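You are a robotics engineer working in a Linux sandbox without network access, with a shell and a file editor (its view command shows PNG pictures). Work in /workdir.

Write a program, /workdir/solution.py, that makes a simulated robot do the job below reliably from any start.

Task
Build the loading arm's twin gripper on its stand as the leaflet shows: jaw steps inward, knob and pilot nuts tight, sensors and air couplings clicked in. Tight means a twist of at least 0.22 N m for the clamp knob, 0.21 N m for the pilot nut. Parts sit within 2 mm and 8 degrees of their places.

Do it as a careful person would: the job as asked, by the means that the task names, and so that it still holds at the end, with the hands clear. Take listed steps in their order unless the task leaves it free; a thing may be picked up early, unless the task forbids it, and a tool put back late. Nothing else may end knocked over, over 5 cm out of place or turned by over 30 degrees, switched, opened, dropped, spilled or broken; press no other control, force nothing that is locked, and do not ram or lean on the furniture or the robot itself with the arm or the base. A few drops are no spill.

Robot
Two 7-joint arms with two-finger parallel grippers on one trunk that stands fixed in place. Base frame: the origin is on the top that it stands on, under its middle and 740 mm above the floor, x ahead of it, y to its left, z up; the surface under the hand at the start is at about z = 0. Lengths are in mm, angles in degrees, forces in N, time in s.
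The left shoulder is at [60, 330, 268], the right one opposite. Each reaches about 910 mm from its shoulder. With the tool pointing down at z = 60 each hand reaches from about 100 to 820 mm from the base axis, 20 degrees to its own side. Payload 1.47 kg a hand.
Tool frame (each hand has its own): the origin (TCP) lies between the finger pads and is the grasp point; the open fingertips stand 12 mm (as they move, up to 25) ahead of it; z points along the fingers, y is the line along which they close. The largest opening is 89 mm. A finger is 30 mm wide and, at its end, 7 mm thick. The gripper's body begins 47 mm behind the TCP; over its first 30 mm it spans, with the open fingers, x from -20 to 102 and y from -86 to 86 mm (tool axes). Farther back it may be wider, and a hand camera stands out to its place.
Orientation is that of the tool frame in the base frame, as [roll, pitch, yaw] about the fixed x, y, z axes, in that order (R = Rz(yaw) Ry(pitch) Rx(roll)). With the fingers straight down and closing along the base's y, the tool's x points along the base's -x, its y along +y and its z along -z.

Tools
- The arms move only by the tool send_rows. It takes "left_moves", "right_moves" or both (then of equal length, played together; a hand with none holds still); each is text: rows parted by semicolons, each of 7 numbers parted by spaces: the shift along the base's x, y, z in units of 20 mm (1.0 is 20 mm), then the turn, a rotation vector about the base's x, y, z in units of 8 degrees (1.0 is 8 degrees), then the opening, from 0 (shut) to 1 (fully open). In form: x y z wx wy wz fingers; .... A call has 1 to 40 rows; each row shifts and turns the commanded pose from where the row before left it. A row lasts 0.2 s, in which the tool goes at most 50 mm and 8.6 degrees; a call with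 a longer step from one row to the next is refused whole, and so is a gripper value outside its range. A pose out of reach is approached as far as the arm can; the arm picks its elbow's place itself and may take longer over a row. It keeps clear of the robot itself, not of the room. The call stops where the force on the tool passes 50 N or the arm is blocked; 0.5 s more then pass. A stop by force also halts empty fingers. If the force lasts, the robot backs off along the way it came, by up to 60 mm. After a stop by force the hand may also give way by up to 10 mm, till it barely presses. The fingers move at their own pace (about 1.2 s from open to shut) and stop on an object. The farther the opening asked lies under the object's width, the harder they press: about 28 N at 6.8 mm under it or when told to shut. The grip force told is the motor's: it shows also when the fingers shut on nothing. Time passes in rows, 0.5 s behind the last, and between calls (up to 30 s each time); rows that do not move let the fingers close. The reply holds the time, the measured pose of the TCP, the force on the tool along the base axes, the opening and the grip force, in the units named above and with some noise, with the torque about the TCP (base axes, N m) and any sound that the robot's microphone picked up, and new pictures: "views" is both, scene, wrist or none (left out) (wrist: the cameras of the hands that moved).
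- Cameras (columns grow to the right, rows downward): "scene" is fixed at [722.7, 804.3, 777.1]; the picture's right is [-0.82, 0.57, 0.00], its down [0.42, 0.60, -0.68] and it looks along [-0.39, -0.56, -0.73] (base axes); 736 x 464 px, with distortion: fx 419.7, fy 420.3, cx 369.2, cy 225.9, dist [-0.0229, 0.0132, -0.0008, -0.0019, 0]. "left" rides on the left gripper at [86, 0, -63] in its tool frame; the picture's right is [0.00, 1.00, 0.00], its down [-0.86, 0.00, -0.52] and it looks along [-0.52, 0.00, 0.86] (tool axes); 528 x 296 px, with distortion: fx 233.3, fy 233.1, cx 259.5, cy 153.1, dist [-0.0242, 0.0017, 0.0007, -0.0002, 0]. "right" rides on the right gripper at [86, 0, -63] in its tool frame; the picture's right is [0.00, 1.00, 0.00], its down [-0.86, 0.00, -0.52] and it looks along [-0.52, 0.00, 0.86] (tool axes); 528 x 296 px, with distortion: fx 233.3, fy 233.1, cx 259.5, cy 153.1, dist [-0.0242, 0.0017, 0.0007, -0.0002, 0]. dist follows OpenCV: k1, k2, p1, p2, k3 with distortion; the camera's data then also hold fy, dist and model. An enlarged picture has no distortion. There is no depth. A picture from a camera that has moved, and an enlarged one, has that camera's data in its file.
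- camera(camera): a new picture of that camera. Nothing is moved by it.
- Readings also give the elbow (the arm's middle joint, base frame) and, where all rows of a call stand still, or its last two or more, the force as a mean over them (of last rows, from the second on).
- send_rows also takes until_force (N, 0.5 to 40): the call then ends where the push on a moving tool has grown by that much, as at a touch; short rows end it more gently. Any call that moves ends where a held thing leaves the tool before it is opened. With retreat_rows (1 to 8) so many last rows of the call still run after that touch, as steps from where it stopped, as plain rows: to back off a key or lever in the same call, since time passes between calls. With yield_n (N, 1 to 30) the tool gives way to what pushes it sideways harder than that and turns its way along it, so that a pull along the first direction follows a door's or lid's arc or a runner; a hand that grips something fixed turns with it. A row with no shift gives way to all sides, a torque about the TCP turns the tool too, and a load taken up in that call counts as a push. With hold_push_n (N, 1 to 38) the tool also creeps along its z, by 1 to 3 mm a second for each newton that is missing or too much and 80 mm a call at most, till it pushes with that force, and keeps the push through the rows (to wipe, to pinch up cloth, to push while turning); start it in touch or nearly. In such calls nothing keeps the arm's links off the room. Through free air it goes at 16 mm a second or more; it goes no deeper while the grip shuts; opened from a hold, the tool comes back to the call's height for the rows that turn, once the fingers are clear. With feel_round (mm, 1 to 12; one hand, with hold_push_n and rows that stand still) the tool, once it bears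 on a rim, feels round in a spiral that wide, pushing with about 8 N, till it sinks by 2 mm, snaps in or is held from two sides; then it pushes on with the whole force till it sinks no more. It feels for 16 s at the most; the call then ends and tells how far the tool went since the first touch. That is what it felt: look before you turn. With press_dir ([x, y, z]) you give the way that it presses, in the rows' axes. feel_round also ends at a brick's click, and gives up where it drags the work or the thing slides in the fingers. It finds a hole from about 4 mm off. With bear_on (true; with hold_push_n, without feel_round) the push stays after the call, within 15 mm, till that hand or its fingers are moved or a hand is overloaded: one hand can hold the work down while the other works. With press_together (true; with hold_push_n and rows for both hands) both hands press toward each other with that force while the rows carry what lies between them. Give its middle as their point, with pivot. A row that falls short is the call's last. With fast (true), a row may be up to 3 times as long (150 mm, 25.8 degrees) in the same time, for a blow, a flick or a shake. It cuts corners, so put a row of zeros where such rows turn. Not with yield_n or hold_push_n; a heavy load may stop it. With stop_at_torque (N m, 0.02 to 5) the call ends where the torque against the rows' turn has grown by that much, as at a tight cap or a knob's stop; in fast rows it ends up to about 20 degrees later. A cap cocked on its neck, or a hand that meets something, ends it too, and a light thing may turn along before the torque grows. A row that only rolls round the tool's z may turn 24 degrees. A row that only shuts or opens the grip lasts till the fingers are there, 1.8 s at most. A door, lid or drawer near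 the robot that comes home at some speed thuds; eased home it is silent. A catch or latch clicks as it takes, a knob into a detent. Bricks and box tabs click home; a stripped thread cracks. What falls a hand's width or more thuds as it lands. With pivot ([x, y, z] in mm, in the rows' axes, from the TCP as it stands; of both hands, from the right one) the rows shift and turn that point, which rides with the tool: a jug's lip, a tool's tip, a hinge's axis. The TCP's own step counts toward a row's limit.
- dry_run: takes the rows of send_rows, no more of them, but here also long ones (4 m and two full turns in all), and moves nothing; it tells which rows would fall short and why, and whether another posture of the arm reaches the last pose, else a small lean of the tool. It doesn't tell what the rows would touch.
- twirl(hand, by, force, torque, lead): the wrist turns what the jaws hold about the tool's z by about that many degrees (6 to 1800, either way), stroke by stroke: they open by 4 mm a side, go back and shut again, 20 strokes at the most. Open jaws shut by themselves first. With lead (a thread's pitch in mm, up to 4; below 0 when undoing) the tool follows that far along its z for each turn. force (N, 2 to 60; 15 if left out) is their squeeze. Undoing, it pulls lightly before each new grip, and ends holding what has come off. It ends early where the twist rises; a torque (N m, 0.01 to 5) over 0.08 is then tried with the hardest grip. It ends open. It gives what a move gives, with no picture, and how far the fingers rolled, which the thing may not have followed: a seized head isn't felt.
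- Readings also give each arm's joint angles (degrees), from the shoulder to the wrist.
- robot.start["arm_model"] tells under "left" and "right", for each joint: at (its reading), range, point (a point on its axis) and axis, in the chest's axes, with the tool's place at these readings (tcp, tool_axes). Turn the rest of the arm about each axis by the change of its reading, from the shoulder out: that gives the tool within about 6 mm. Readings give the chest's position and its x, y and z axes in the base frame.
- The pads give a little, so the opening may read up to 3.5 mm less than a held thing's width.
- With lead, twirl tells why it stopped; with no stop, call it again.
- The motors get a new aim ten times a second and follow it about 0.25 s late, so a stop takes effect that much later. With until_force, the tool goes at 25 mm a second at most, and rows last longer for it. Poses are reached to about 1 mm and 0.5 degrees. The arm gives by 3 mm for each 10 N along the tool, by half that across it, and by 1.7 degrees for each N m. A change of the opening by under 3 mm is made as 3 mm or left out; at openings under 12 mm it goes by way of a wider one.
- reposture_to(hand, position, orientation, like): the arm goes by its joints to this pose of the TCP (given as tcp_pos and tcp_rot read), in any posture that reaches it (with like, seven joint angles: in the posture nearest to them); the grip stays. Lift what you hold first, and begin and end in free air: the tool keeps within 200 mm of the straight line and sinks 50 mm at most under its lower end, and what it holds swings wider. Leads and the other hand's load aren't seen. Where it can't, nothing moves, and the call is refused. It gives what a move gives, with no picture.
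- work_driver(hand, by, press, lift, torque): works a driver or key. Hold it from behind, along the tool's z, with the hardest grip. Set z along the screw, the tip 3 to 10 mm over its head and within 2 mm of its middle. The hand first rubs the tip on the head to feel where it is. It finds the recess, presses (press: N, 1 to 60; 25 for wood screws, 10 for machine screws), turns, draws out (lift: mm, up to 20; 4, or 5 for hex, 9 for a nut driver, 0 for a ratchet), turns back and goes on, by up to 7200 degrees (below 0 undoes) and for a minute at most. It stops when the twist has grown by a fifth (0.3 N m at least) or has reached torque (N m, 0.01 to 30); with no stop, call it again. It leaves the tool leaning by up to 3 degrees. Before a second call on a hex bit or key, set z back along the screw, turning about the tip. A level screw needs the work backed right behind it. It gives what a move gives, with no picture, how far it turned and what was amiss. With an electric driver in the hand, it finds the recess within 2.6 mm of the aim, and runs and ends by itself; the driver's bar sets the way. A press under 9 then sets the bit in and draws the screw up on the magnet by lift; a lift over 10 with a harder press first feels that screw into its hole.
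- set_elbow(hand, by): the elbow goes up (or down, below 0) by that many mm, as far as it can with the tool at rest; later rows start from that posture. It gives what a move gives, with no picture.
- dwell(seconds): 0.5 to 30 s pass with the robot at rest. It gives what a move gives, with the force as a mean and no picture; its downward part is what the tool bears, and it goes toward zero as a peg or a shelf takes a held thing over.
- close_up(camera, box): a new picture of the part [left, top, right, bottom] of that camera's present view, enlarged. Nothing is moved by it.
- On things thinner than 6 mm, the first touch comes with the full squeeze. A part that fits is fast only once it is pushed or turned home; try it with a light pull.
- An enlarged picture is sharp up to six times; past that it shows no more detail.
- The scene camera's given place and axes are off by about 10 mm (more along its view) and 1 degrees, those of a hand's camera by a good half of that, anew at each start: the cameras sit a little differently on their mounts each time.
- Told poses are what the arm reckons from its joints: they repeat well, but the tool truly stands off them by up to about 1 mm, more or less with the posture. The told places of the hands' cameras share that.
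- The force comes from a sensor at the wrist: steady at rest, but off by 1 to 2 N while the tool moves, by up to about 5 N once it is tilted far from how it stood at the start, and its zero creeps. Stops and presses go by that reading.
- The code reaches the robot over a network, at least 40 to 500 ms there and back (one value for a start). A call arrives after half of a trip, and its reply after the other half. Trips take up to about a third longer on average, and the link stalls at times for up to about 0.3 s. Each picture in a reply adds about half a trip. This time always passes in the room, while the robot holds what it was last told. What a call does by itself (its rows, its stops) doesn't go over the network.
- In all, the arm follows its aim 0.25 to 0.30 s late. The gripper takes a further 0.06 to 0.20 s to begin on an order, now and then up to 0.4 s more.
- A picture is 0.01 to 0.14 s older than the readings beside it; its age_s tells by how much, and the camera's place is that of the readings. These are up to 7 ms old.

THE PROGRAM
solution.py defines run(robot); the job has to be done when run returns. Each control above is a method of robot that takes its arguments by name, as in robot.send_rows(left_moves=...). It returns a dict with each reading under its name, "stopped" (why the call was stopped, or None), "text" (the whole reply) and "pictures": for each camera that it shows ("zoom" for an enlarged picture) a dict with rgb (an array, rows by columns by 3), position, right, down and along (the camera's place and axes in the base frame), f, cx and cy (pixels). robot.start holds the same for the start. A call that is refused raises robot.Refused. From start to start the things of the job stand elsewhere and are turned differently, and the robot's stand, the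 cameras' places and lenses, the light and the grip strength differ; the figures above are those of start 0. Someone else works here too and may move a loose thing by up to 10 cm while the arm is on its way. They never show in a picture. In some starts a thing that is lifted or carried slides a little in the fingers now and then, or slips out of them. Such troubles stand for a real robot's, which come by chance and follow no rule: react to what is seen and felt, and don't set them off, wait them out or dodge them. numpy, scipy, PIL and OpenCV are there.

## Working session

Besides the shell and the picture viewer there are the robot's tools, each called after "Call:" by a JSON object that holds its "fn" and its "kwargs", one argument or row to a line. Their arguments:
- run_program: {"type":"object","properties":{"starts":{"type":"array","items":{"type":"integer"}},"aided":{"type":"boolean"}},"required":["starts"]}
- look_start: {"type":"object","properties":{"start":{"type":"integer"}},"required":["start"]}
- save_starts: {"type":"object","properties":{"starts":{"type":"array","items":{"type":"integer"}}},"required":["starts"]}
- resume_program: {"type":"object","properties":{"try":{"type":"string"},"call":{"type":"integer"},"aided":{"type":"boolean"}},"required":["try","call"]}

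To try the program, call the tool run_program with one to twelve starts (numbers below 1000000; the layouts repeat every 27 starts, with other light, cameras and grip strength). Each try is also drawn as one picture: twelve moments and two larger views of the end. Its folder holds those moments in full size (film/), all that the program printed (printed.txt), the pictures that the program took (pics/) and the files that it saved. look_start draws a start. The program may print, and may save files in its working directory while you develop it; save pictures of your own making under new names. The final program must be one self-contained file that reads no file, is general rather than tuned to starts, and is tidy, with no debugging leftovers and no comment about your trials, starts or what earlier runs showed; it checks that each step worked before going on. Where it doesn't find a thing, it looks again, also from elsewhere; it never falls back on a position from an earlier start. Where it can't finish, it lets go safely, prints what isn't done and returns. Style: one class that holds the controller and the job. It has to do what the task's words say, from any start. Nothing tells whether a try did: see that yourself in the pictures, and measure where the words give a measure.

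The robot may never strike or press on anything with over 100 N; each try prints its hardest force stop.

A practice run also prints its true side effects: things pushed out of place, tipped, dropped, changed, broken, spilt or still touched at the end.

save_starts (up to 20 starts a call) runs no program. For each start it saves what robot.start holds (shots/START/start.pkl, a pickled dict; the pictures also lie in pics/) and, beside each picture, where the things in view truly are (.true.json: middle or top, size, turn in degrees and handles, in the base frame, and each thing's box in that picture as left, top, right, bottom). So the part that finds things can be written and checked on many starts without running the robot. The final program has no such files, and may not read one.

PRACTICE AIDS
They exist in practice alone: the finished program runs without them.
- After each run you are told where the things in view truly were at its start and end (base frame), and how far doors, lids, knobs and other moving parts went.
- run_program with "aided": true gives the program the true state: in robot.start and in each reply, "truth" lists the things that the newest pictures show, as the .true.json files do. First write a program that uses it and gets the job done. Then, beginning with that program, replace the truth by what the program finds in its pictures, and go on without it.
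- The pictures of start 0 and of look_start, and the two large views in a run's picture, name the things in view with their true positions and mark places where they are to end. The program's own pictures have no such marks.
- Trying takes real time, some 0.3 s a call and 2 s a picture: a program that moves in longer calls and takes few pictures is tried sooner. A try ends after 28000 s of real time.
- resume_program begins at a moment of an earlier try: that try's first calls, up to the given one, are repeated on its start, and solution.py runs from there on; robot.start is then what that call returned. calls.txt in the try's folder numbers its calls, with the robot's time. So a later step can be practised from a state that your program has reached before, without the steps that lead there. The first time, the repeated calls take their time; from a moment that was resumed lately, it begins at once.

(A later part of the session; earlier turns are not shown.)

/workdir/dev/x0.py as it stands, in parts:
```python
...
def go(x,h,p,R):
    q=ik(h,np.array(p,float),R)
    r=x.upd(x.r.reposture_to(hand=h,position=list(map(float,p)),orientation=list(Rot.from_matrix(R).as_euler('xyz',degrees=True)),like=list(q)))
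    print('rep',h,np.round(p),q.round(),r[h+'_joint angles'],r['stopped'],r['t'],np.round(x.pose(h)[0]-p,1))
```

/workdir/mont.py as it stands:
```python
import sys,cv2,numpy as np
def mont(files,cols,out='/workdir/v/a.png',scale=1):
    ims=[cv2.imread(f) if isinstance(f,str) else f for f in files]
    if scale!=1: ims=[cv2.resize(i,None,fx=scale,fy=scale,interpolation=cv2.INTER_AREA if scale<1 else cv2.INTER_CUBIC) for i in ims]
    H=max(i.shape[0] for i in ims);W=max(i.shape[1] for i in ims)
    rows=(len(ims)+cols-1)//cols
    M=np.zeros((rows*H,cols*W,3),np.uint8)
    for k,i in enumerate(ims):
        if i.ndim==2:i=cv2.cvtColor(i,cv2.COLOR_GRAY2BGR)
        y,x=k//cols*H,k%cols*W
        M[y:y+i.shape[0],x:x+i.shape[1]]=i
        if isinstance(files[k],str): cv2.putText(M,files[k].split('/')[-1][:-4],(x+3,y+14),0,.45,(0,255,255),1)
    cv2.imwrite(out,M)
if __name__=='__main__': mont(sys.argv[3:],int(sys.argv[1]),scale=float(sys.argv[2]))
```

View /workdir/v/a.png

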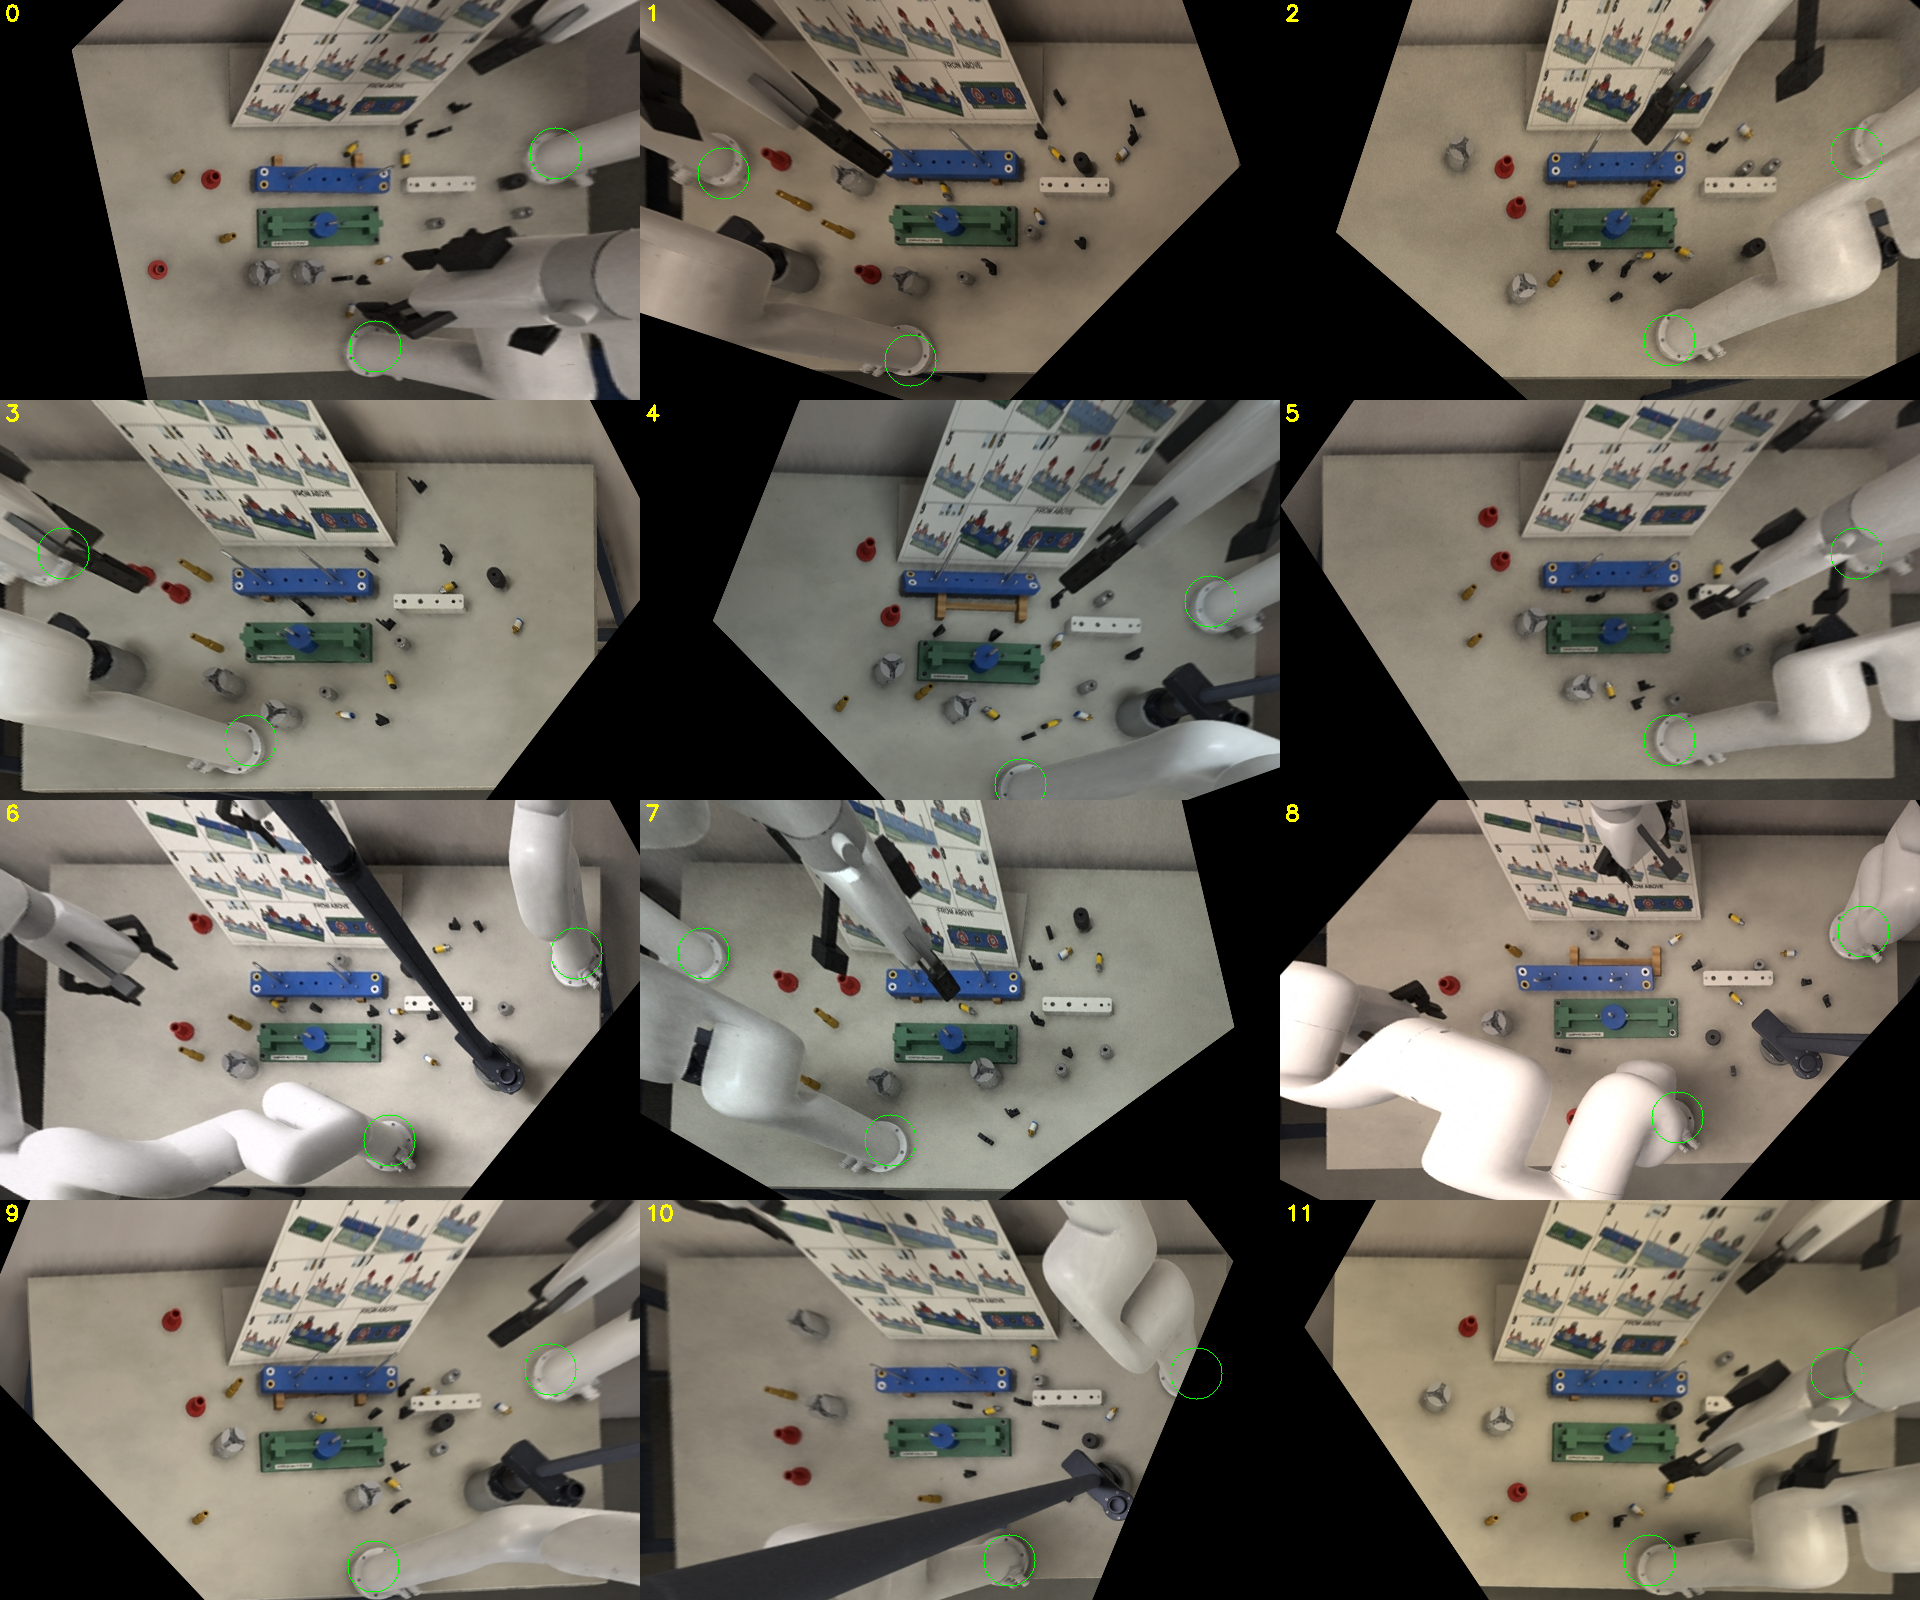

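```bash
cd /workdir/runs/004_start0; tail -n +49 printed.txt | grep -i -v "^move\|^   " | cut -c1-150; python3 ../../mont.py 3 1 st[135].png hub[023].png barA?.png barB0.png barC0.png sens?.png rack?.png jaw[01].png knob0.png
```

```text
SKIP nut2 None
```

View /workdir/v/a.png

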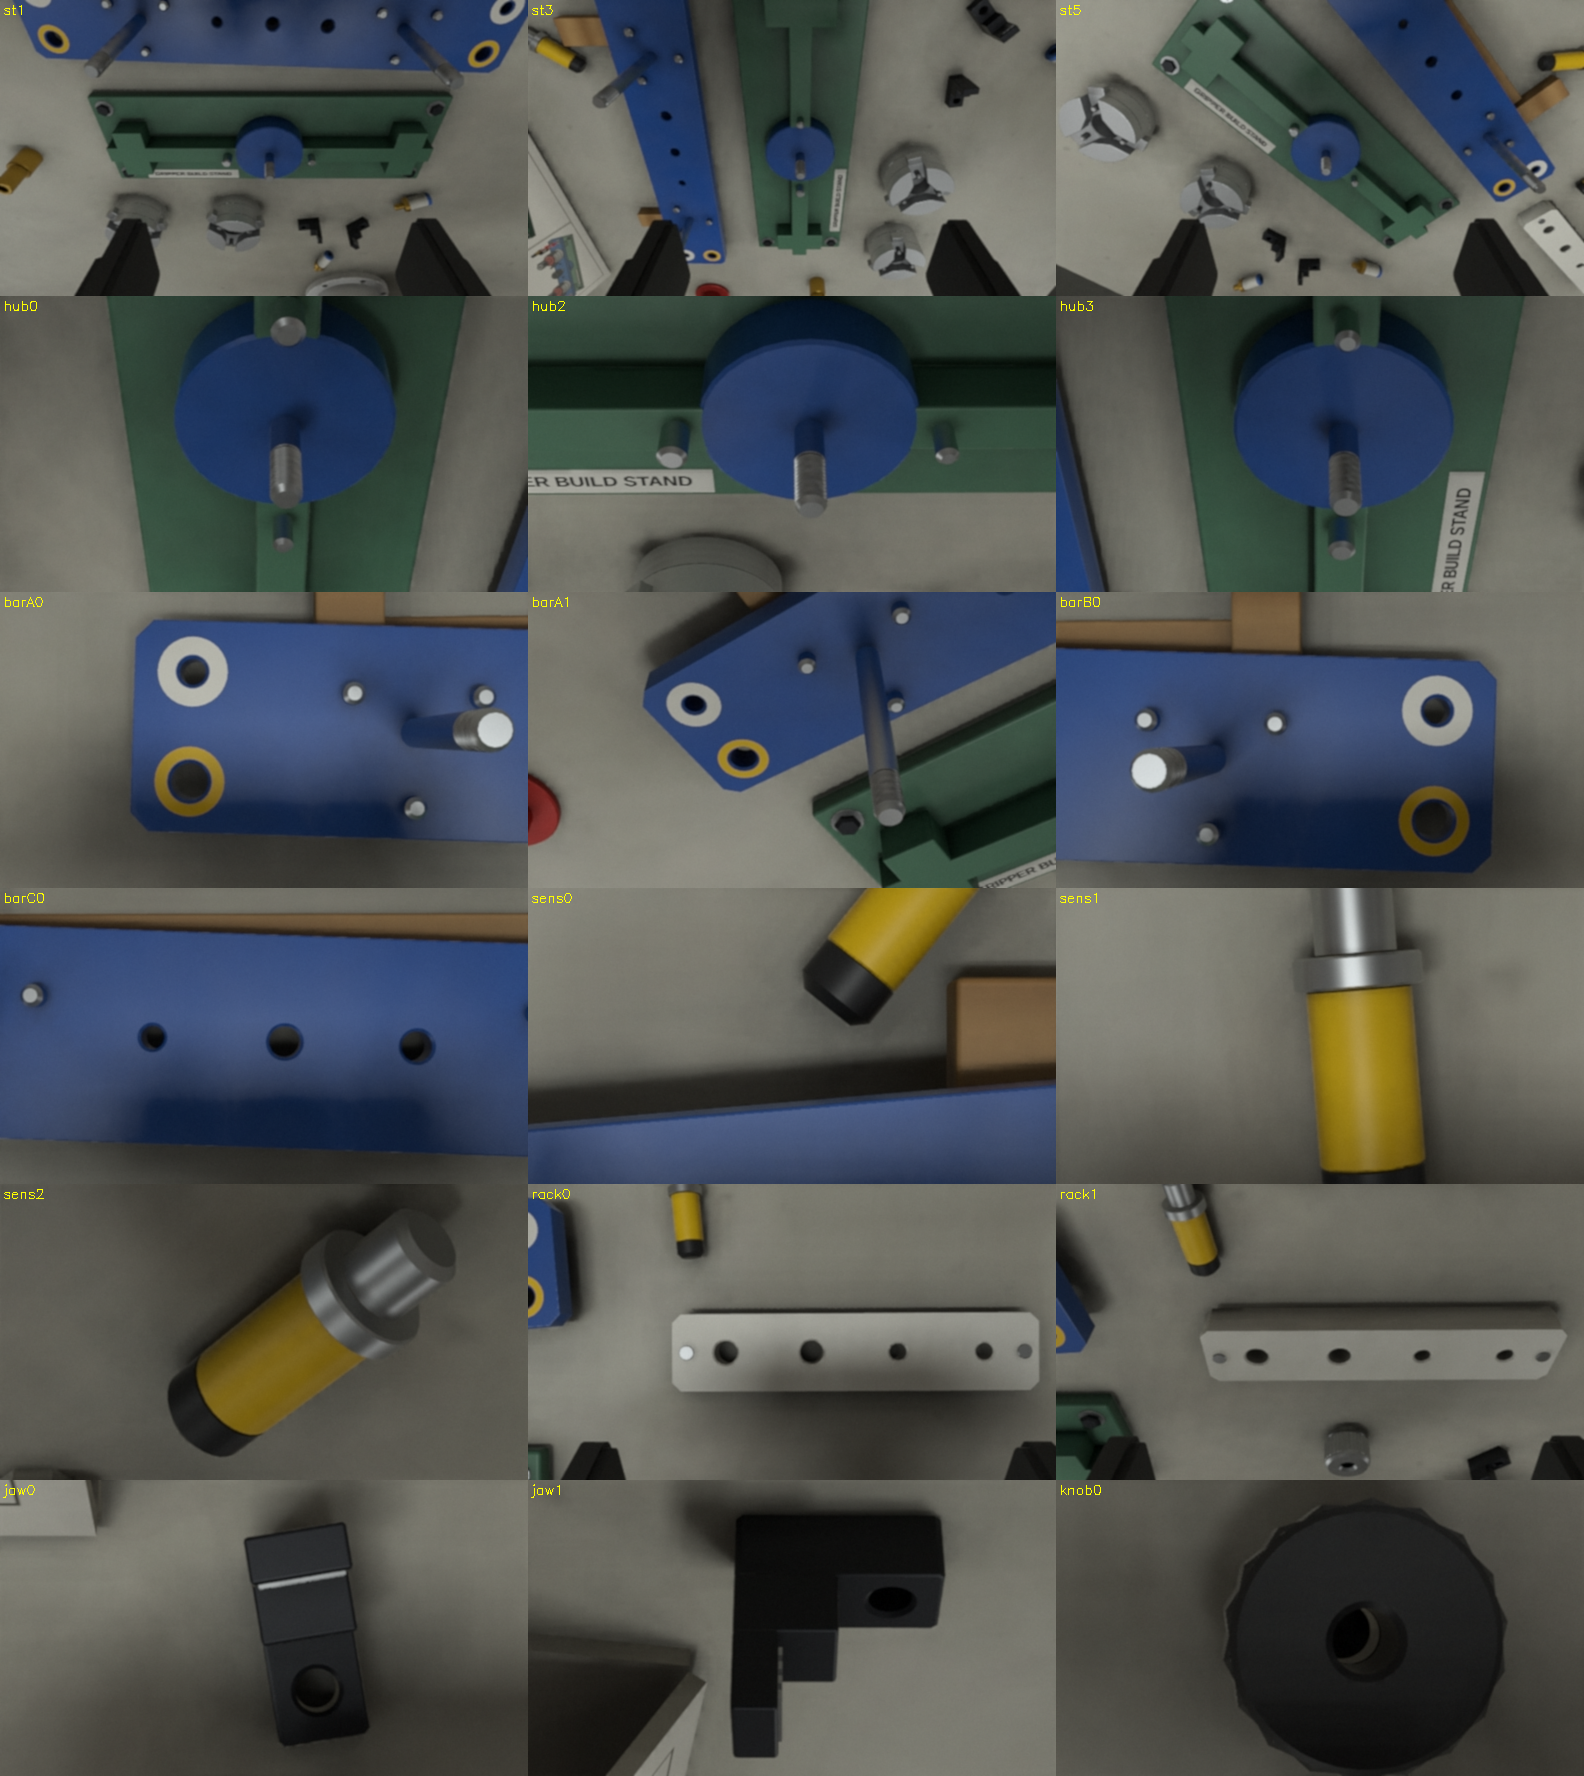

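```bash
cd /workdir
cat > dev/eng.py <<'E'
import numpy as np, cv2
from scipy.spatial.transform import Rotation
from scipy.ndimage import map_coordinates

def turn(v):
    return cv2.Rodrigues(np.radians(np.asarray(v,float)))[0]
def frame(p=(0,0,0),R=None):
    T=np.eye(4);T[:3,3]=p
    if R is not None:T[:3,:3]=R if np.ndim(R)==2 else turn([0,0,R])
    return T
def inv(T):
    return frame(-T[:3,:3].T@T[:3,3],T[:3,:3].T)
def apply(T,P): return np.asarray(P,float)@T[:3,:3].T+T[:3,3]
def step(x): return frame(x[:3],turn(x[3:6]))

def lathe(profile,at=(0,0,0),cut=False):
    return dict(kind='lathe',shape=np.array(profile,float),T=frame(at),cut=cut)
def prism(outline,z0,z1,T=None):
    return dict(kind='prism',shape=np.array(outline,float),z=(z0,z1),T=np.eye(4) if T is None else T,cut=False)
def box(x0,x1,y0,y1,z0,z1,T=None,c=0):
    o=[(x0,y0),(x1,y0),(x1,y1),(x0,y1)] if not c else [(x0+c,y0),(x1-c,y0),(x1,y0+c),(x1,y1-c),(x1-c,y1),(x0+c,y1),(x0,y1-c),(x0,y0+c)]
    return prism(o,z0,z1,T)
def pin(x,y,r,z0,z1,c): return lathe([(r,z0),(r,z1-c),(r-c,z1)],(x,y,0))
def bore(x,y,r,z0,z1,c): return lathe([(r,z0),(r,z1-c),(r+c,z1)],(x,y,0),True)

def inside(model,P,skin=0.15):
    full=np.zeros(len(P),bool)
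    for s in model:
        Q=apply(inv(s['T']),P);sh=s['shape'];e=-skin if s['cut'] else skin
        z0,z1=(sh[0,1],sh[-1,1]) if s['kind']=='lathe' else s['z']
        i=np.flatnonzero((Q[:,2]>z0+e)&(Q[:,2]<z1-e));Q=Q[i]
        if s['kind']=='lathe':
            hit=np.hypot(Q[:,0],Q[:,1])<np.interp(Q[:,2],sh[:,1],sh[:,0])-e
        else:
            hit=np.ones(len(Q),bool)
            for a,b in zip(sh,np.roll(sh,-1,0)):
                d=(b-a)/np.linalg.norm(b-a)
                hit&=(Q[:,1]-a[1])*d[0]-(Q[:,0]-a[0])*d[1]>e
        full[i[hit]]=not s['cut']
    return full

def edges(model,eye,n=None,gap=1.5):
    P,D=[],[];cnt=[]
    it=iter(n) if n is not None else None
    def num(L,m):
        k=next(it) if it else max(m,int(L/gap));cnt.append(k);return k
    for s in model:
        p,d=[],[];sh=s['shape']
        def line(a,b):
            a=np.array(a);b=np.array(b);k=num(np.linalg.norm(b-a),0)
            p.append(a+((np.arange(k)+.5)/max(k,1))[:,None]*(b-a));d.append(np.tile(b-a,(k,1)))
        if s['kind']=='lathe':
            c=apply(inv(s['T']),eye);rho=np.hypot(c[0],c[1]);phi=np.arctan2(c[1],c[0])
            for r,z in sh:
                k=num(2*np.pi*r,12);a=np.arange(k)*2*np.pi/k
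                p.append(np.c_[r*np.cos(a),r*np.sin(a),np.full(k,z)]);d.append(np.c_[-np.sin(a),np.cos(a),np.zeros(k)])
            for (r0,z0),(r1,z1) in zip(sh,sh[1:]):
                if z1-z0<1.5 or s['cut']:continue
                k=np.clip((r0+(r1-r0)*(c[2]-z0)/(z1-z0))/rho,-1,1)
                for a in(phi+np.arccos(k),phi-np.arccos(k)):
                    line([r0*np.cos(a),r0*np.sin(a),z0],[r1*np.cos(a),r1*np.sin(a),z1])
        else:
            z0,z1=s['z']
            for o,a,b in zip(np.roll(sh,1,0),sh,np.roll(sh,-1,0)):
                line([*a,z0],[*b,z0]);line([*a,z1],[*b,z1])
                if (a-o)@(b-a)<.8*np.linalg.norm(a-o)*np.linalg.norm(b-a):line([*a,z0],[*a,z1])
        P.append(apply(s['T'],np.vstack(p)));D.append(np.vstack(d)@s['T'][:3,:3].T)
    P=np.vstack(P);D=np.vstack(D)
    return P,D/np.linalg.norm(D,axis=1)[:,None],cnt
RAY=np.r_[np.arange(.4,6,.5),np.arange(6,30,1.5),np.arange(30,100,4)]
def visible(model,P,eye):
    d=eye-P;d/=np.linalg.norm(d,axis=1)[:,None]
    return ~inside(model,(P[:,None]+RAY[:,None]*d[:,None]).reshape(-1,3)).reshape(len(P),-1).any(1)
def pixel(v,Q):
    return np.stack([v['cx']+v['f']*Q[...,0]/Q[...,2],v['cy']+v['f']*Q[...,1]/Q[...,2]],-1)
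def prep(v):
    g=cv2.GaussianBlur(v['rgb'].astype(np.float32),(0,0),1.0)
    v['img']=g
    v['cam']=frame(v['position'],Rotation.from_matrix(np.c_[v['right'],v['down'],v['along']]).as_matrix())
    return v
def search(v,uv,nr,w):
    t=np.arange(-w-1,w+1.01,.5);xy=(uv[:,None]+t[:,None]*nr[:,None]).astype(np.float32)
    s=cv2.remap(v['img'],xy[...,0],xy[...,1],cv2.INTER_LINEAR,borderMode=cv2.BORDER_REPLICATE)
    g=np.linalg.norm(s[:,2:]-s[:,:-2],axis=2);lv=s[:,2:-2].mean(2)
    a,b,c=g[:,:-2],g[:,1:-1],g[:,2:];t=t[2:-2]
    q=b/(lv+25);q=np.where((b>=a)&(b>c),q*q/(q*q+.06**2),0)
    k=np.argmax(q*np.exp(-(t/w)**2*1.5),1);i=np.arange(len(uv))
    a,b,c=a[i,k],b[i,k],c[i,k]
    return t[k]+.25*(a-c)/np.minimum(a-2*b+c,-1e-6)*(q[i,k]>0),q[i,k]
def draw(v,model,T,cam,im=None,sc=2,gap=1.0,col=(0,255,0)):
    if im is None: im=cv2.resize((255*(v['rgb'][:,:,::-1]/255.)**.6).astype(np.uint8),None,fx=sc,fy=sc,interpolation=cv2.INTER_CUBIC)
    M=inv(cam)@T;eye=inv(M)[:3,3]
    P,D,_=edges(model,eye,gap=gap);P=P[visible(model,P,eye)]
    for x,y in (pixel(v,apply(M,P))+.5)*sc-.5:
        if abs(x)<5000 and abs(y)<5000: cv2.circle(im,(int(x*16),int(y*16)),12,col,-1,cv2.LINE_AA,4)
    return im
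def gfit(obs,x,sig,widths,gap=1.5,verbose=True):
    """obs: list of (view, fn(x)->(model, cam_from_obj))"""
    x=np.array(x,float);x0=x.copy();sig=np.array(sig,float);free=np.flatnonzero(sig>0)
    for w in widths:
        Js,rs=[],[];info=[]
        for v,fn in obs:
            m,M=fn(x);eye=inv(M)[:3,3];P,D,cnt=edges(m,eye,gap=gap)
            Q=apply(M,P);uv=pixel(v,Q);H,W=v['rgb'].shape[:2]
            ok=(Q[:,2]>20)&(uv[:,0]>3)&(uv[:,0]<W-4)&(uv[:,1]>3)&(uv[:,1]<H-4)
            ok[ok]=visible(m,P[ok],eye)
            if ok.sum()<5: continue
            t=pixel(v,apply(M,P+.1*D))-uv;t/=np.linalg.norm(t,axis=1)[:,None]+1e-9;nr=np.c_[-t[:,1],t[:,0]][ok]
            wp=max(2,w*v['f']/np.median(Q[ok,2]))
            d,q=search(v,uv[ok],nr,wp)
            wt=np.sqrt(q/(1+(d/(.35*wp))**2))
            J=np.zeros((len(d),len(free)))
            for k,j in enumerate(free):
                y=x.copy();y[j]+=.01;m2,M2=fn(y)
                P2=P if m2 is m else edges(m2,eye,cnt)[0]
                J[:,k]=((pixel(v,apply(M2,P2[ok]))-uv[ok])*nr).sum(1)/.01
            Js.append(J*wt[:,None]);rs.append(d*wt);info.append((round(float(np.mean(q*(abs(d)<1.5))),2),round(float(np.median(abs(d[q>.5]))),2)))
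        J=np.vstack(Js+[np.diag(3/sig[free])]);r=np.concatenate(rs+[3*(x0-x)[free]/sig[free]])
        x[free]+=np.linalg.lstsq(J,r,rcond=None)[0]
    if verbose:print(info)
    return x
E
cat > meas1.py <<'E'
import sys,pickle,functools;sys.path.insert(0,'dev')
from eng import *
from mont import mont
np.set_printoptions(precision=2,suppress=True,linewidth=150)
def L(run,n): return prep(pickle.load(open(f'runs/{run}/{n}.pkl','rb')))
A,B='003_start0','004_start0'
if __name__=='__main__':
  V=[L(A,'stand_top'),L(A,'stand_obl')]+[L(B,'st%d'%i) for i in range(8)]
  Z=[L(A,'hub_top'),L(A,'hub_obl')]+[L(B,'hub%d'%i) for i in(0,2,3)]
  names='L W T hubr hubz hc studr studz dx d1r d2r dz ribw ribz ribL padx0 padx1 padw padz bx by br bz lx0 lx1 ly0 ly1'.split()
  g0=[150,47.5,8,28.5,30,.8,4,58,36,4,3,40,7.5,26,140,105,127,24,30,139,37,7,9,-120,-30,-46,-35]
  @functools.lru_cache(200)
  def stand(g):
    L_,W,T,hubr,hubz,hc,studr,studz,dx,d1r,d2r,dz,ribw,ribz,ribL,px0,px1,pw,pz,bx,by,br,bz,lx0,lx1,ly0,ly1=g
    return [box(-L_,L_,-W,W,0,T),pin(0,0,hubr,T,hubz,hc),pin(0,0,studr,hubz,studz,1),pin(-dx,0,d1r,ribz,dz,1),pin(dx,0,d2r,ribz,dz,1),box(-ribL,ribL,-ribw,ribw,T,ribz),
      box(px0,px1,-pw,pw,T,pz),box(-px1,-px0,-pw,pw,T,pz),box(lx0,lx1,ly0,ly1,T,T+.1)]+[lathe([(br,T),(br,bz)],(a*bx,b*by,0)) for a in(-1,1) for b in(-1,1)]
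  def mk(v): return (v,lambda x:(stand(tuple(x[12:])),inv(v['cam']@step(x[:6]))@frame([367,197,0],-135)@step(x[6:12])))
  x=np.r_[np.zeros(12),g0]
  sig=np.r_[[5,5,5,.6,.6,.6],[5,5,0,0,0,2],np.zeros(len(g0))]
  x=gfit([mk(v) for v in V],x,sig,[8,6,5,4,3],3);print(x[:12])
  sig[12:]=3
  x=gfit([mk(v) for v in V],x,sig,[4,3,3,2],3);print(x[:12])
  x=gfit([mk(v) for v in V+Z],x,sig,[3,2,1.5,1,1,.7],3);print(x[:12],dict(zip(names,x[12:].round(2).tolist())))
  np.save('cal0.npy',x[:12])
  mont([draw(v,stand(tuple(x[12:])),frame([367,197,0],-135)@step(x[6:12]),v['cam']@step(x[:6]),gap=2.5) for v in [V[0],V[3],V[5],V[7],Z[1],Z[3]]],2,scale=.85)
E
time python3 meas1.py
```

```text
[(0.52, 0.96), (0.47, 1.06), (0.71, 0.64), (0.63, 0.89), (0.58, 1.12), (0.46, 1.35), (0.44, 1.38), (0.62, 0.85), (0.5, 1.24), (0.51, 1.05)]
[-3.53  0.04 -1.5   0.1  -0.34 -0.26 -1.31 -0.71  0.    0.    0.    0.33]
[(0.77, 0.5), (0.75, 0.47), (0.76, 0.43), (0.76, 0.31), (0.76, 0.33), (0.74, 0.29), (0.71, 0.39), (0.68, 0.4), (0.74, 0.24), (0.7, 0.31)]
[-5.3  -1.23 -2.71 -0.22 -0.16  0.02 -2.05 -1.15  0.    0.    0.    0.13]
[(0.73, 0.5), (0.74, 0.38), (0.76, 0.47), (0.75, 0.33), (0.75, 0.34), (0.75, 0.29), (0.7, 0.37), (0.69, 0.32), (0.75, 0.29), (0.7, 0.32), (0.64, 0.78), (0.54, 0.83), (0.66, 0.33), (0.68, 0.47), (0.75, 0.3)]
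[-5.41 -1.9  -2.22 -0.34 -0.14  0.04 -2.1  -1.11  0.    0.    0.    0.14] {'L': 149.03, 'W': 47.45, 'T': 9.82, 'hubr': 29.9, 'hubz': 26.89, 'hc': -0.04, 'studr': 3.99, 'studz': 55.77, 'dx': 36.02, 'd1r': 3.93, 'd2r': 2.89, 'dz': 38.72, 'ribw': 7.89, 'ribz': 27.55, 'ribL': 139.5, 'padx0': 106.23, 'padx1': 129.7, 'padw': 23.66, 'padz': 27.3, 'bx': 139.22, 'by': 35.72, 'br': 5.84, 'bz': 11.95, 'lx0': -120.33, 'lx1': -29.91, 'ly0': -45.77, 'ly1': -34.37}
real	0m15.551s
user	0m26.100s
sys	0m0.348s
```

View /workdir/v/a.png

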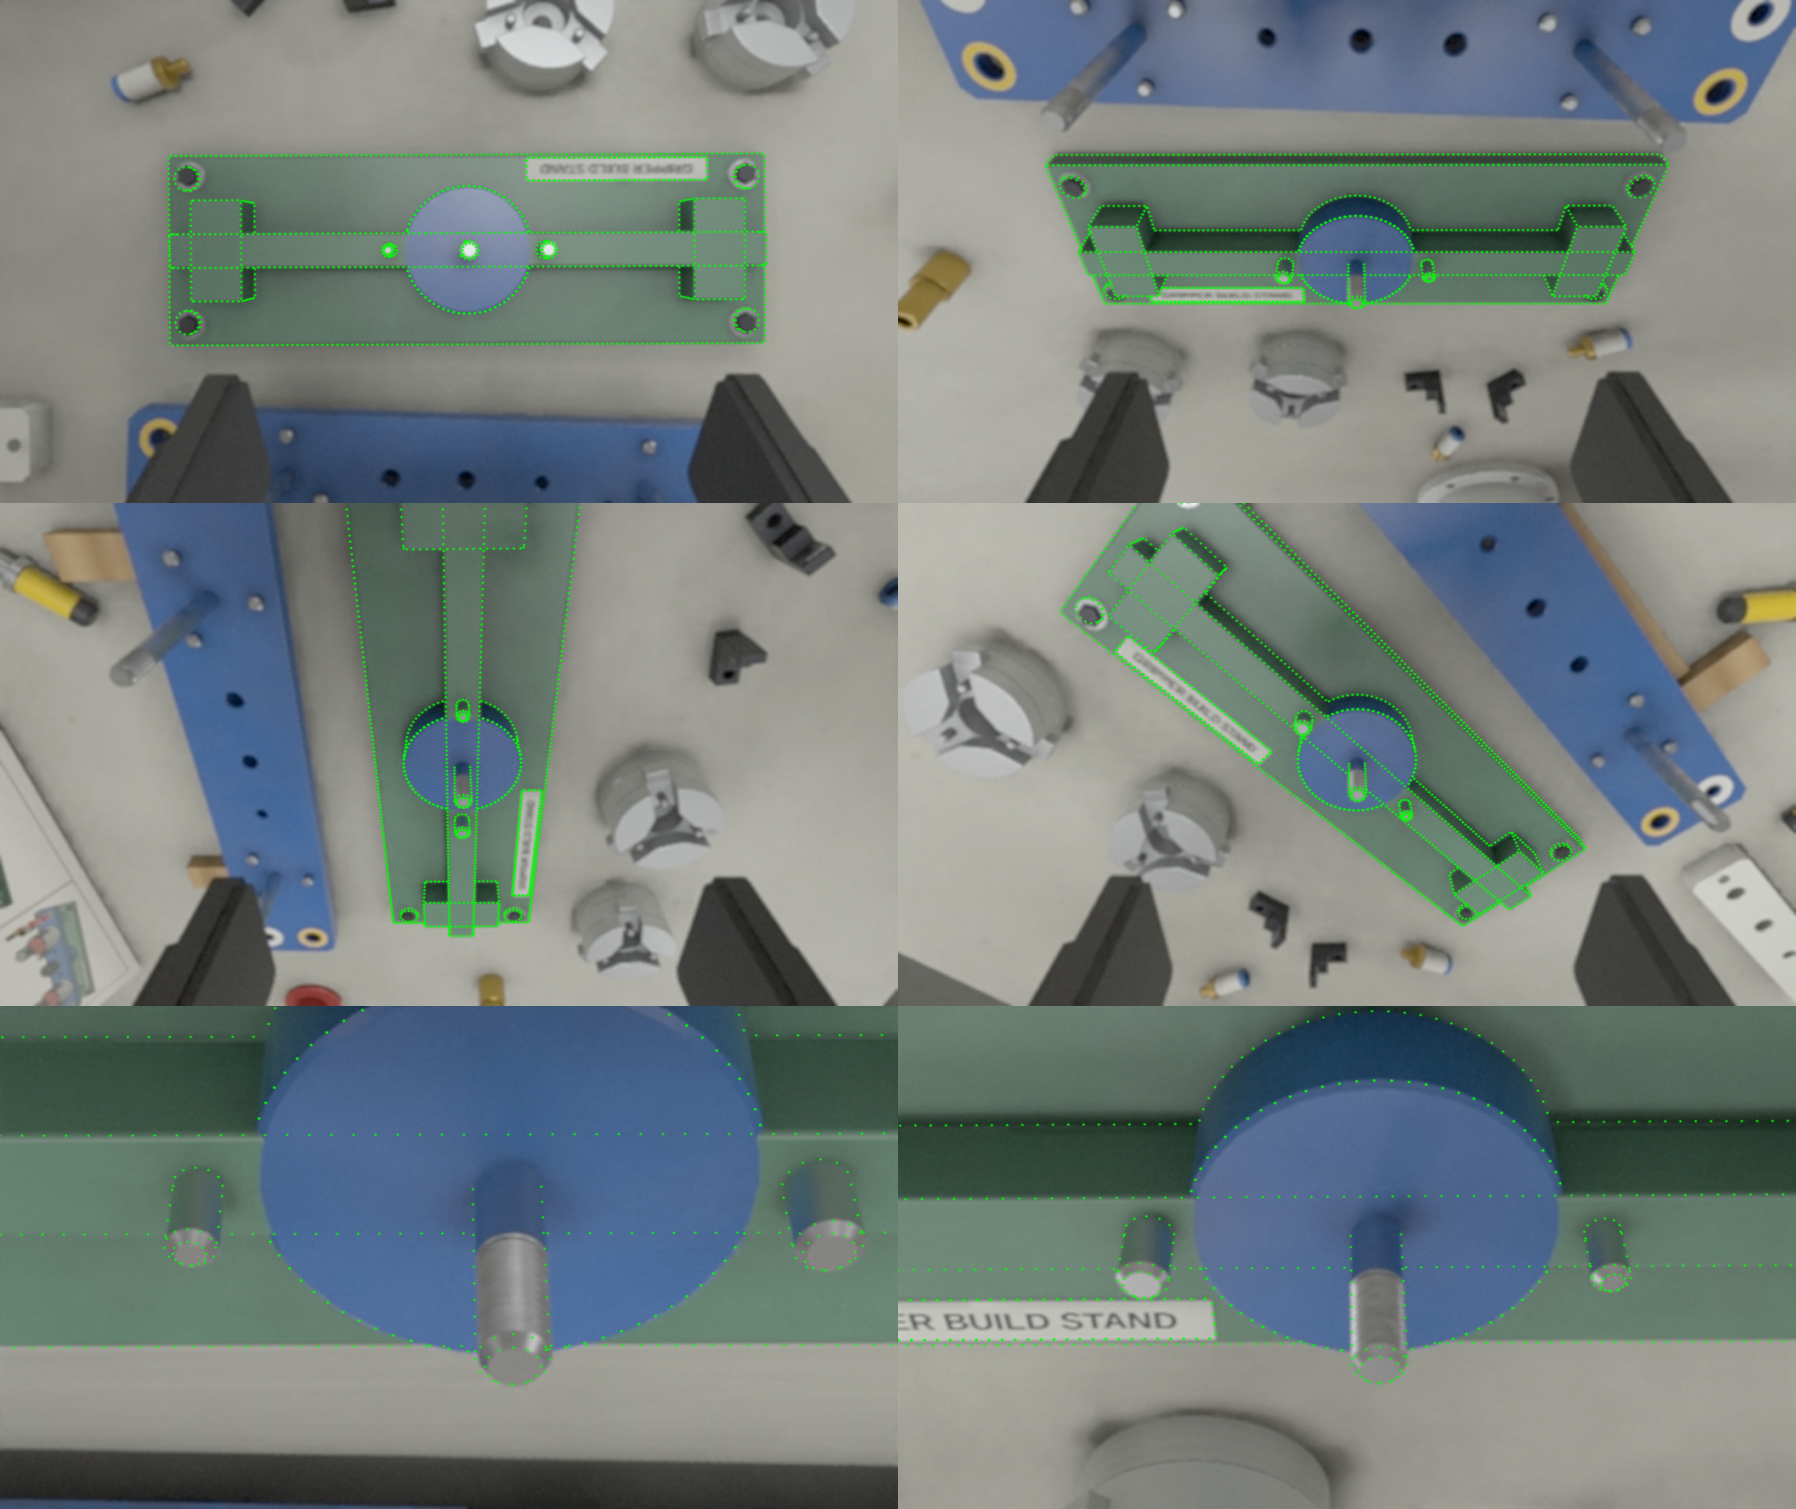

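```bash
cd /workdir; cat > meas2.py <<'E'
from meas1 import *
cal=np.load('cal0.npy')
def fitobj(V,build,names,g0,T0,psig,widths,gap,gs=2,camfree=.25,calib=None):
    build=functools.lru_cache(300)(build);n=len(g0);c=cal[:6] if calib is None else calib
    def M(i,v,x): return inv(v['cam']@step(c)@frame(x[6+n+3*i:9+n+3*i]))@T0@step(x[:6])
    obs=[(v,(lambda i,v:lambda x:(build(*x[6:6+n]),M(i,v,x)))(i,v)) for i,v in enumerate(V)]
    x=np.r_[np.zeros(6),g0,np.zeros(3*len(V))];sig=np.r_[psig,np.zeros(n),np.full(3*len(V),camfree*.3)]
    x=gfit(obs,x,sig,widths[:3],gap,False);sig[6:6+n]=gs
    x=gfit(obs,x,sig,widths[2:],gap)
    print(x[:6],dict(zip(names.split(),x[6:6+n].round(2).tolist())),abs(x[6+n:]).max().round(2))
    return [draw(v,build(*x[6:6+n]),M(i,v,x),np.eye(4),gap=gap) for i,v in enumerate(V)]
def bar(L_,W,T,c,rx,rz,pr,pa,pz,prr,sx,sy,ro,r1,r2,h0,h1,h2):
    m=[box(-L_,L_,-W,W,0,T,c=c)]
    for s in(-1,1):
        m+=[pin(s*rx,0,4,T,rz,1)]+[pin(s*rx+pr*np.cos(a),pr*np.sin(a),prr,T,pz,.8) for a in np.radians(pa+np.array([0,120,240]))]
        m+=[lathe([(ro,T),(ro,T+.1)],(s*sx,t*sy,0)) for t in(-1,1)]+[bore(s*sx,sy,r1,0,T+.1,.7),bore(s*sx,-sy,r2,0,T+.1,.7)]
    return m+[bore(0,0,h0,0,T,.7),bore(-36,0,h1,0,T,.7),bore(36,0,h2,0,T,.7)]
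def body(R,H,zf,sw,cr,br,pr,prr,pz,l0,l1,lz0,lz1,ch,cz):
    m=[lathe([(R,0),(R,zf)])]
    a0=np.arcsin((sw)/R)
    for k in range(3):
        T=frame(R=120*k);arc=[(R*np.cos(a),R*np.sin(a)) for a in np.linspace(a0,2*np.pi/3-a0,14)]
        p=np.array([ch,sw]);q=turn([0,0,120])[:2,:2]@[ch,-sw]
        m+=[prism(arc+[q,p],zf,H,T),pin(*(turn([0,0,120*k])[:2,0]*pr),prr,zf,pz,.8),box(l0,l1,-sw+.3,sw-.3,lz0,lz1,T)]
    return m+[lathe([(cr,cz),(cr,zf)],cut=True),bore(0,0,br,0,cz,.8)]
def piston(R,z1,r,H,b,c): return [lathe([(R-c,0),(R,c),(R,z1-c),(R-c,z1)]),pin(0,0,r,z1,H,c),bore(0,0,b,0,H,c)]
def cover(R,z1,r,H,b,c): return [pin(0,0,R,0,z1,c),pin(0,0,r,z1,H,c),bore(0,0,b,0,H,c)]
def jaw(x0,x1,x2,x3,w,z1,z2,z3,hx,hr): return [box(x0,x3,-w,w,0,z1),box(x1,x3,-w,w,z1,z2),box(x2,x3,-w,w,z2,z3),bore(hx,0,hr,0,z1,.6)]
def sensor(r0,z0,r1,z1,r2,z2,z3,c): return [lathe([(r0-.8,0),(r0,.8),(r0,z0)]),lathe([(r1,z0),(r1,z1)]),lathe([(r2,z1),(r2,z2),(r2,z3-c),(r2-c,z3)])]
def rack(L_,W,H,c,a,b,r1,r2,s): return [box(-L_,L_,-W,W,0,H,c=c),bore(-a,0,r1,3,H,.5),bore(-b,0,r1,3,H,.5),bore(a,0,r2,3,H,.5),bore(b,0,r2,3,H,.5),lathe([(3,H),(3,H+.3)],(s,0,0)),lathe([(3,H),(3,H+.3)],(-s,0,0))]
if __name__=='__main__':
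    I=[]
    i=fitobj([L(A,'bar_top'),L(A,'bar_obl')]+[L(B,n) for n in'st1 st3 barA0 barA1 barB0 barB1 barC0'.split()],bar,'L W T c rx rz pr pa pz prr sx sy ro r1 r2 h0 h1 h2',[162,29,12,5,96,86,20,90,20,2.5,146,15,9.5,5.3,3.8,4.4,4.3,3.3],frame([445,119,12],43),[3,3,1,.3,.3,2],[5,4,3,3,2,1.5,1,.7],2.5);I+=[i[4],i[5],i[8]]
    I+=fitobj([L(A,'body_top'),L(A,'body_obl')],body,'R H zf sw cr br pr prr pz l0 l1 lz0 lz1 ch cz',[30,36,26,6.5,11,4.4,18.5,2.5,33,28,34,22,33,11.5,12],frame([392,383,0],-5),[3,3,0,0,0,30],[4,3,2,2,1.5,1,.7],1.5)
    I+=fitobj([L(A,'piston_top'),L(A,'piston_obl')],piston,'R z1 r H b c',[10.5,22,7.5,45,4.4,.8],frame([516,381,0]),[3,3,0,0,0,0],[3,2,2,1.5,1,.5,.4],1)[1:]
    I+=fitobj([L(A,'cover_top'),L(A,'cover_obl')],cover,'R z1 r H b c',[24,4,13,24,8.4,.8],frame([583,548,0]),[3,3,0,0,0,0],[3,2,2,1.5,1,.5,.4],1)[1:]
    I+=fitobj([L(B,'jaw0'),L(B,'jaw1')],jaw,'x0 x1 x2 x3 w z1 z2 z3 hx hr',[-13,0,7.5,13,6,10,19,29,-6.5,2.8],frame([366,-135,0],-35),[2,2,0,0,0,3],[3,2,2,1.5,1,.5,.4],1)
    I+=fitobj([L(B,'sens1'),L(B,'sens2')],sensor,'r0 z0 r1 z1 r2 z2 z3 c',[5,10,8,14,6.5,37,44,1.5],frame([327,-73,7],turn([0,0,138])@turn([0,93,0]))@frame([0,0,-22]),[2,2,3,4,4,0],[3,2,2,1.5,1,.5,.4],1)
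    I+=fitobj([L(B,'rack0'),L(B,'rack1')],rack,'L W H c a b r1 r2 s',[85,18,16,4,60,20,5.3,3.8,78],frame([245,-70,0],-135)@frame([20,0,0]),[9,9,0,0,0,1],[8,5,3,2,1.5,1,1],2)[1:]
    mont(I,3,scale=.6)
E
time python3 meas2.py
```

```text
[(0.66, 0.36), (0.66, 0.43), (0.52, 0.43), (0.51, 0.54), (0.49, 0.4), (0.56, 0.43), (0.51, 0.24), (0.55, 0.38), (0.79, 0.33)]
[ 1.08  1.6  -0.22  0.43  0.06 -0.06] {'L': 161.78, 'W': 28.9, 'T': 11.87, 'c': 4.99, 'rx': 95.11, 'rz': 84.75, 'pr': 19.08, 'pa': 89.6, 'pz': 20.51, 'prr': 2.62, 'sx': 146.02, 'sy': 15.01, 'ro': 9.6, 'r1': 5.26, 'r2': 3.77, 'h0': 4.28, 'h1': 4.2, 'h2': 3.18} 0.23
[(0.62, 0.89), (0.56, 0.74)]
[ 0.94 -1.56  0.    0.    0.   -1.57] {'R': 28.94, 'H': 35.15, 'zf': 24.88, 'sw': 6.57, 'cr': 10.98, 'br': 5.05, 'pr': 18.56, 'prr': 2.44, 'pz': 32.92, 'l0': 28.05, 'l1': 33.73, 'lz0': 25.12, 'lz1': 29.72, 'ch': 11.51, 'cz': 14.49} 0.15
[(0.49, 1.18), (0.56, 0.86)]
[0.01 1.49 0.   0.   0.   0.  ] {'R': 10.41, 'z1': 22.2, 'r': 7.83, 'H': 44.84, 'b': 4.49, 'c': 0.6} 0.22
[(0.77, 0.5), (0.68, 0.49)]
[-0.56  0.77  0.    0.    0.    0.  ] {'R': 23.96, 'z1': 4.53, 'r': 13.02, 'H': 23.6, 'b': 8.35, 'c': 0.76} 0.05
[(0.82, 0.65), (0.76, 0.38)]
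[-0.87  1.11  0.    0.    0.   -0.23] {'x0': -12.98, 'x1': 0.26, 'x2': 7.51, 'x3': 12.85, 'w': 5.83, 'z1': 9.53, 'z2': 17.76, 'z3': 28.7, 'hx': -6.68, 'hr': 2.76} 0.38
[(0.68, 0.46), (0.64, 0.49)]
[ 0.8  -1.82  1.3  -1.96 -0.69  0.  ] {'r0': 4.88, 'z0': 9.84, 'r1': 7.95, 'z1': 13.86, 'r2': 6.52, 'z2': 35.84, 'z3': 43.55, 'c': 1.54} 0.12
[(0.15, 0.96), (0.22, 0.92)]
[ 2.49 -1.26  0.    0.    0.   -4.4 ] {'L': 84.54, 'W': 17.75, 'H': 16.1, 'c': 4.27, 'a': 60.05, 'b': 20.15, 'r1': 6.1, 'r2': 2.31, 's': 78.15} 0.04
real	0m7.376s
user	0m11.008s
sys	0m0.168s
```

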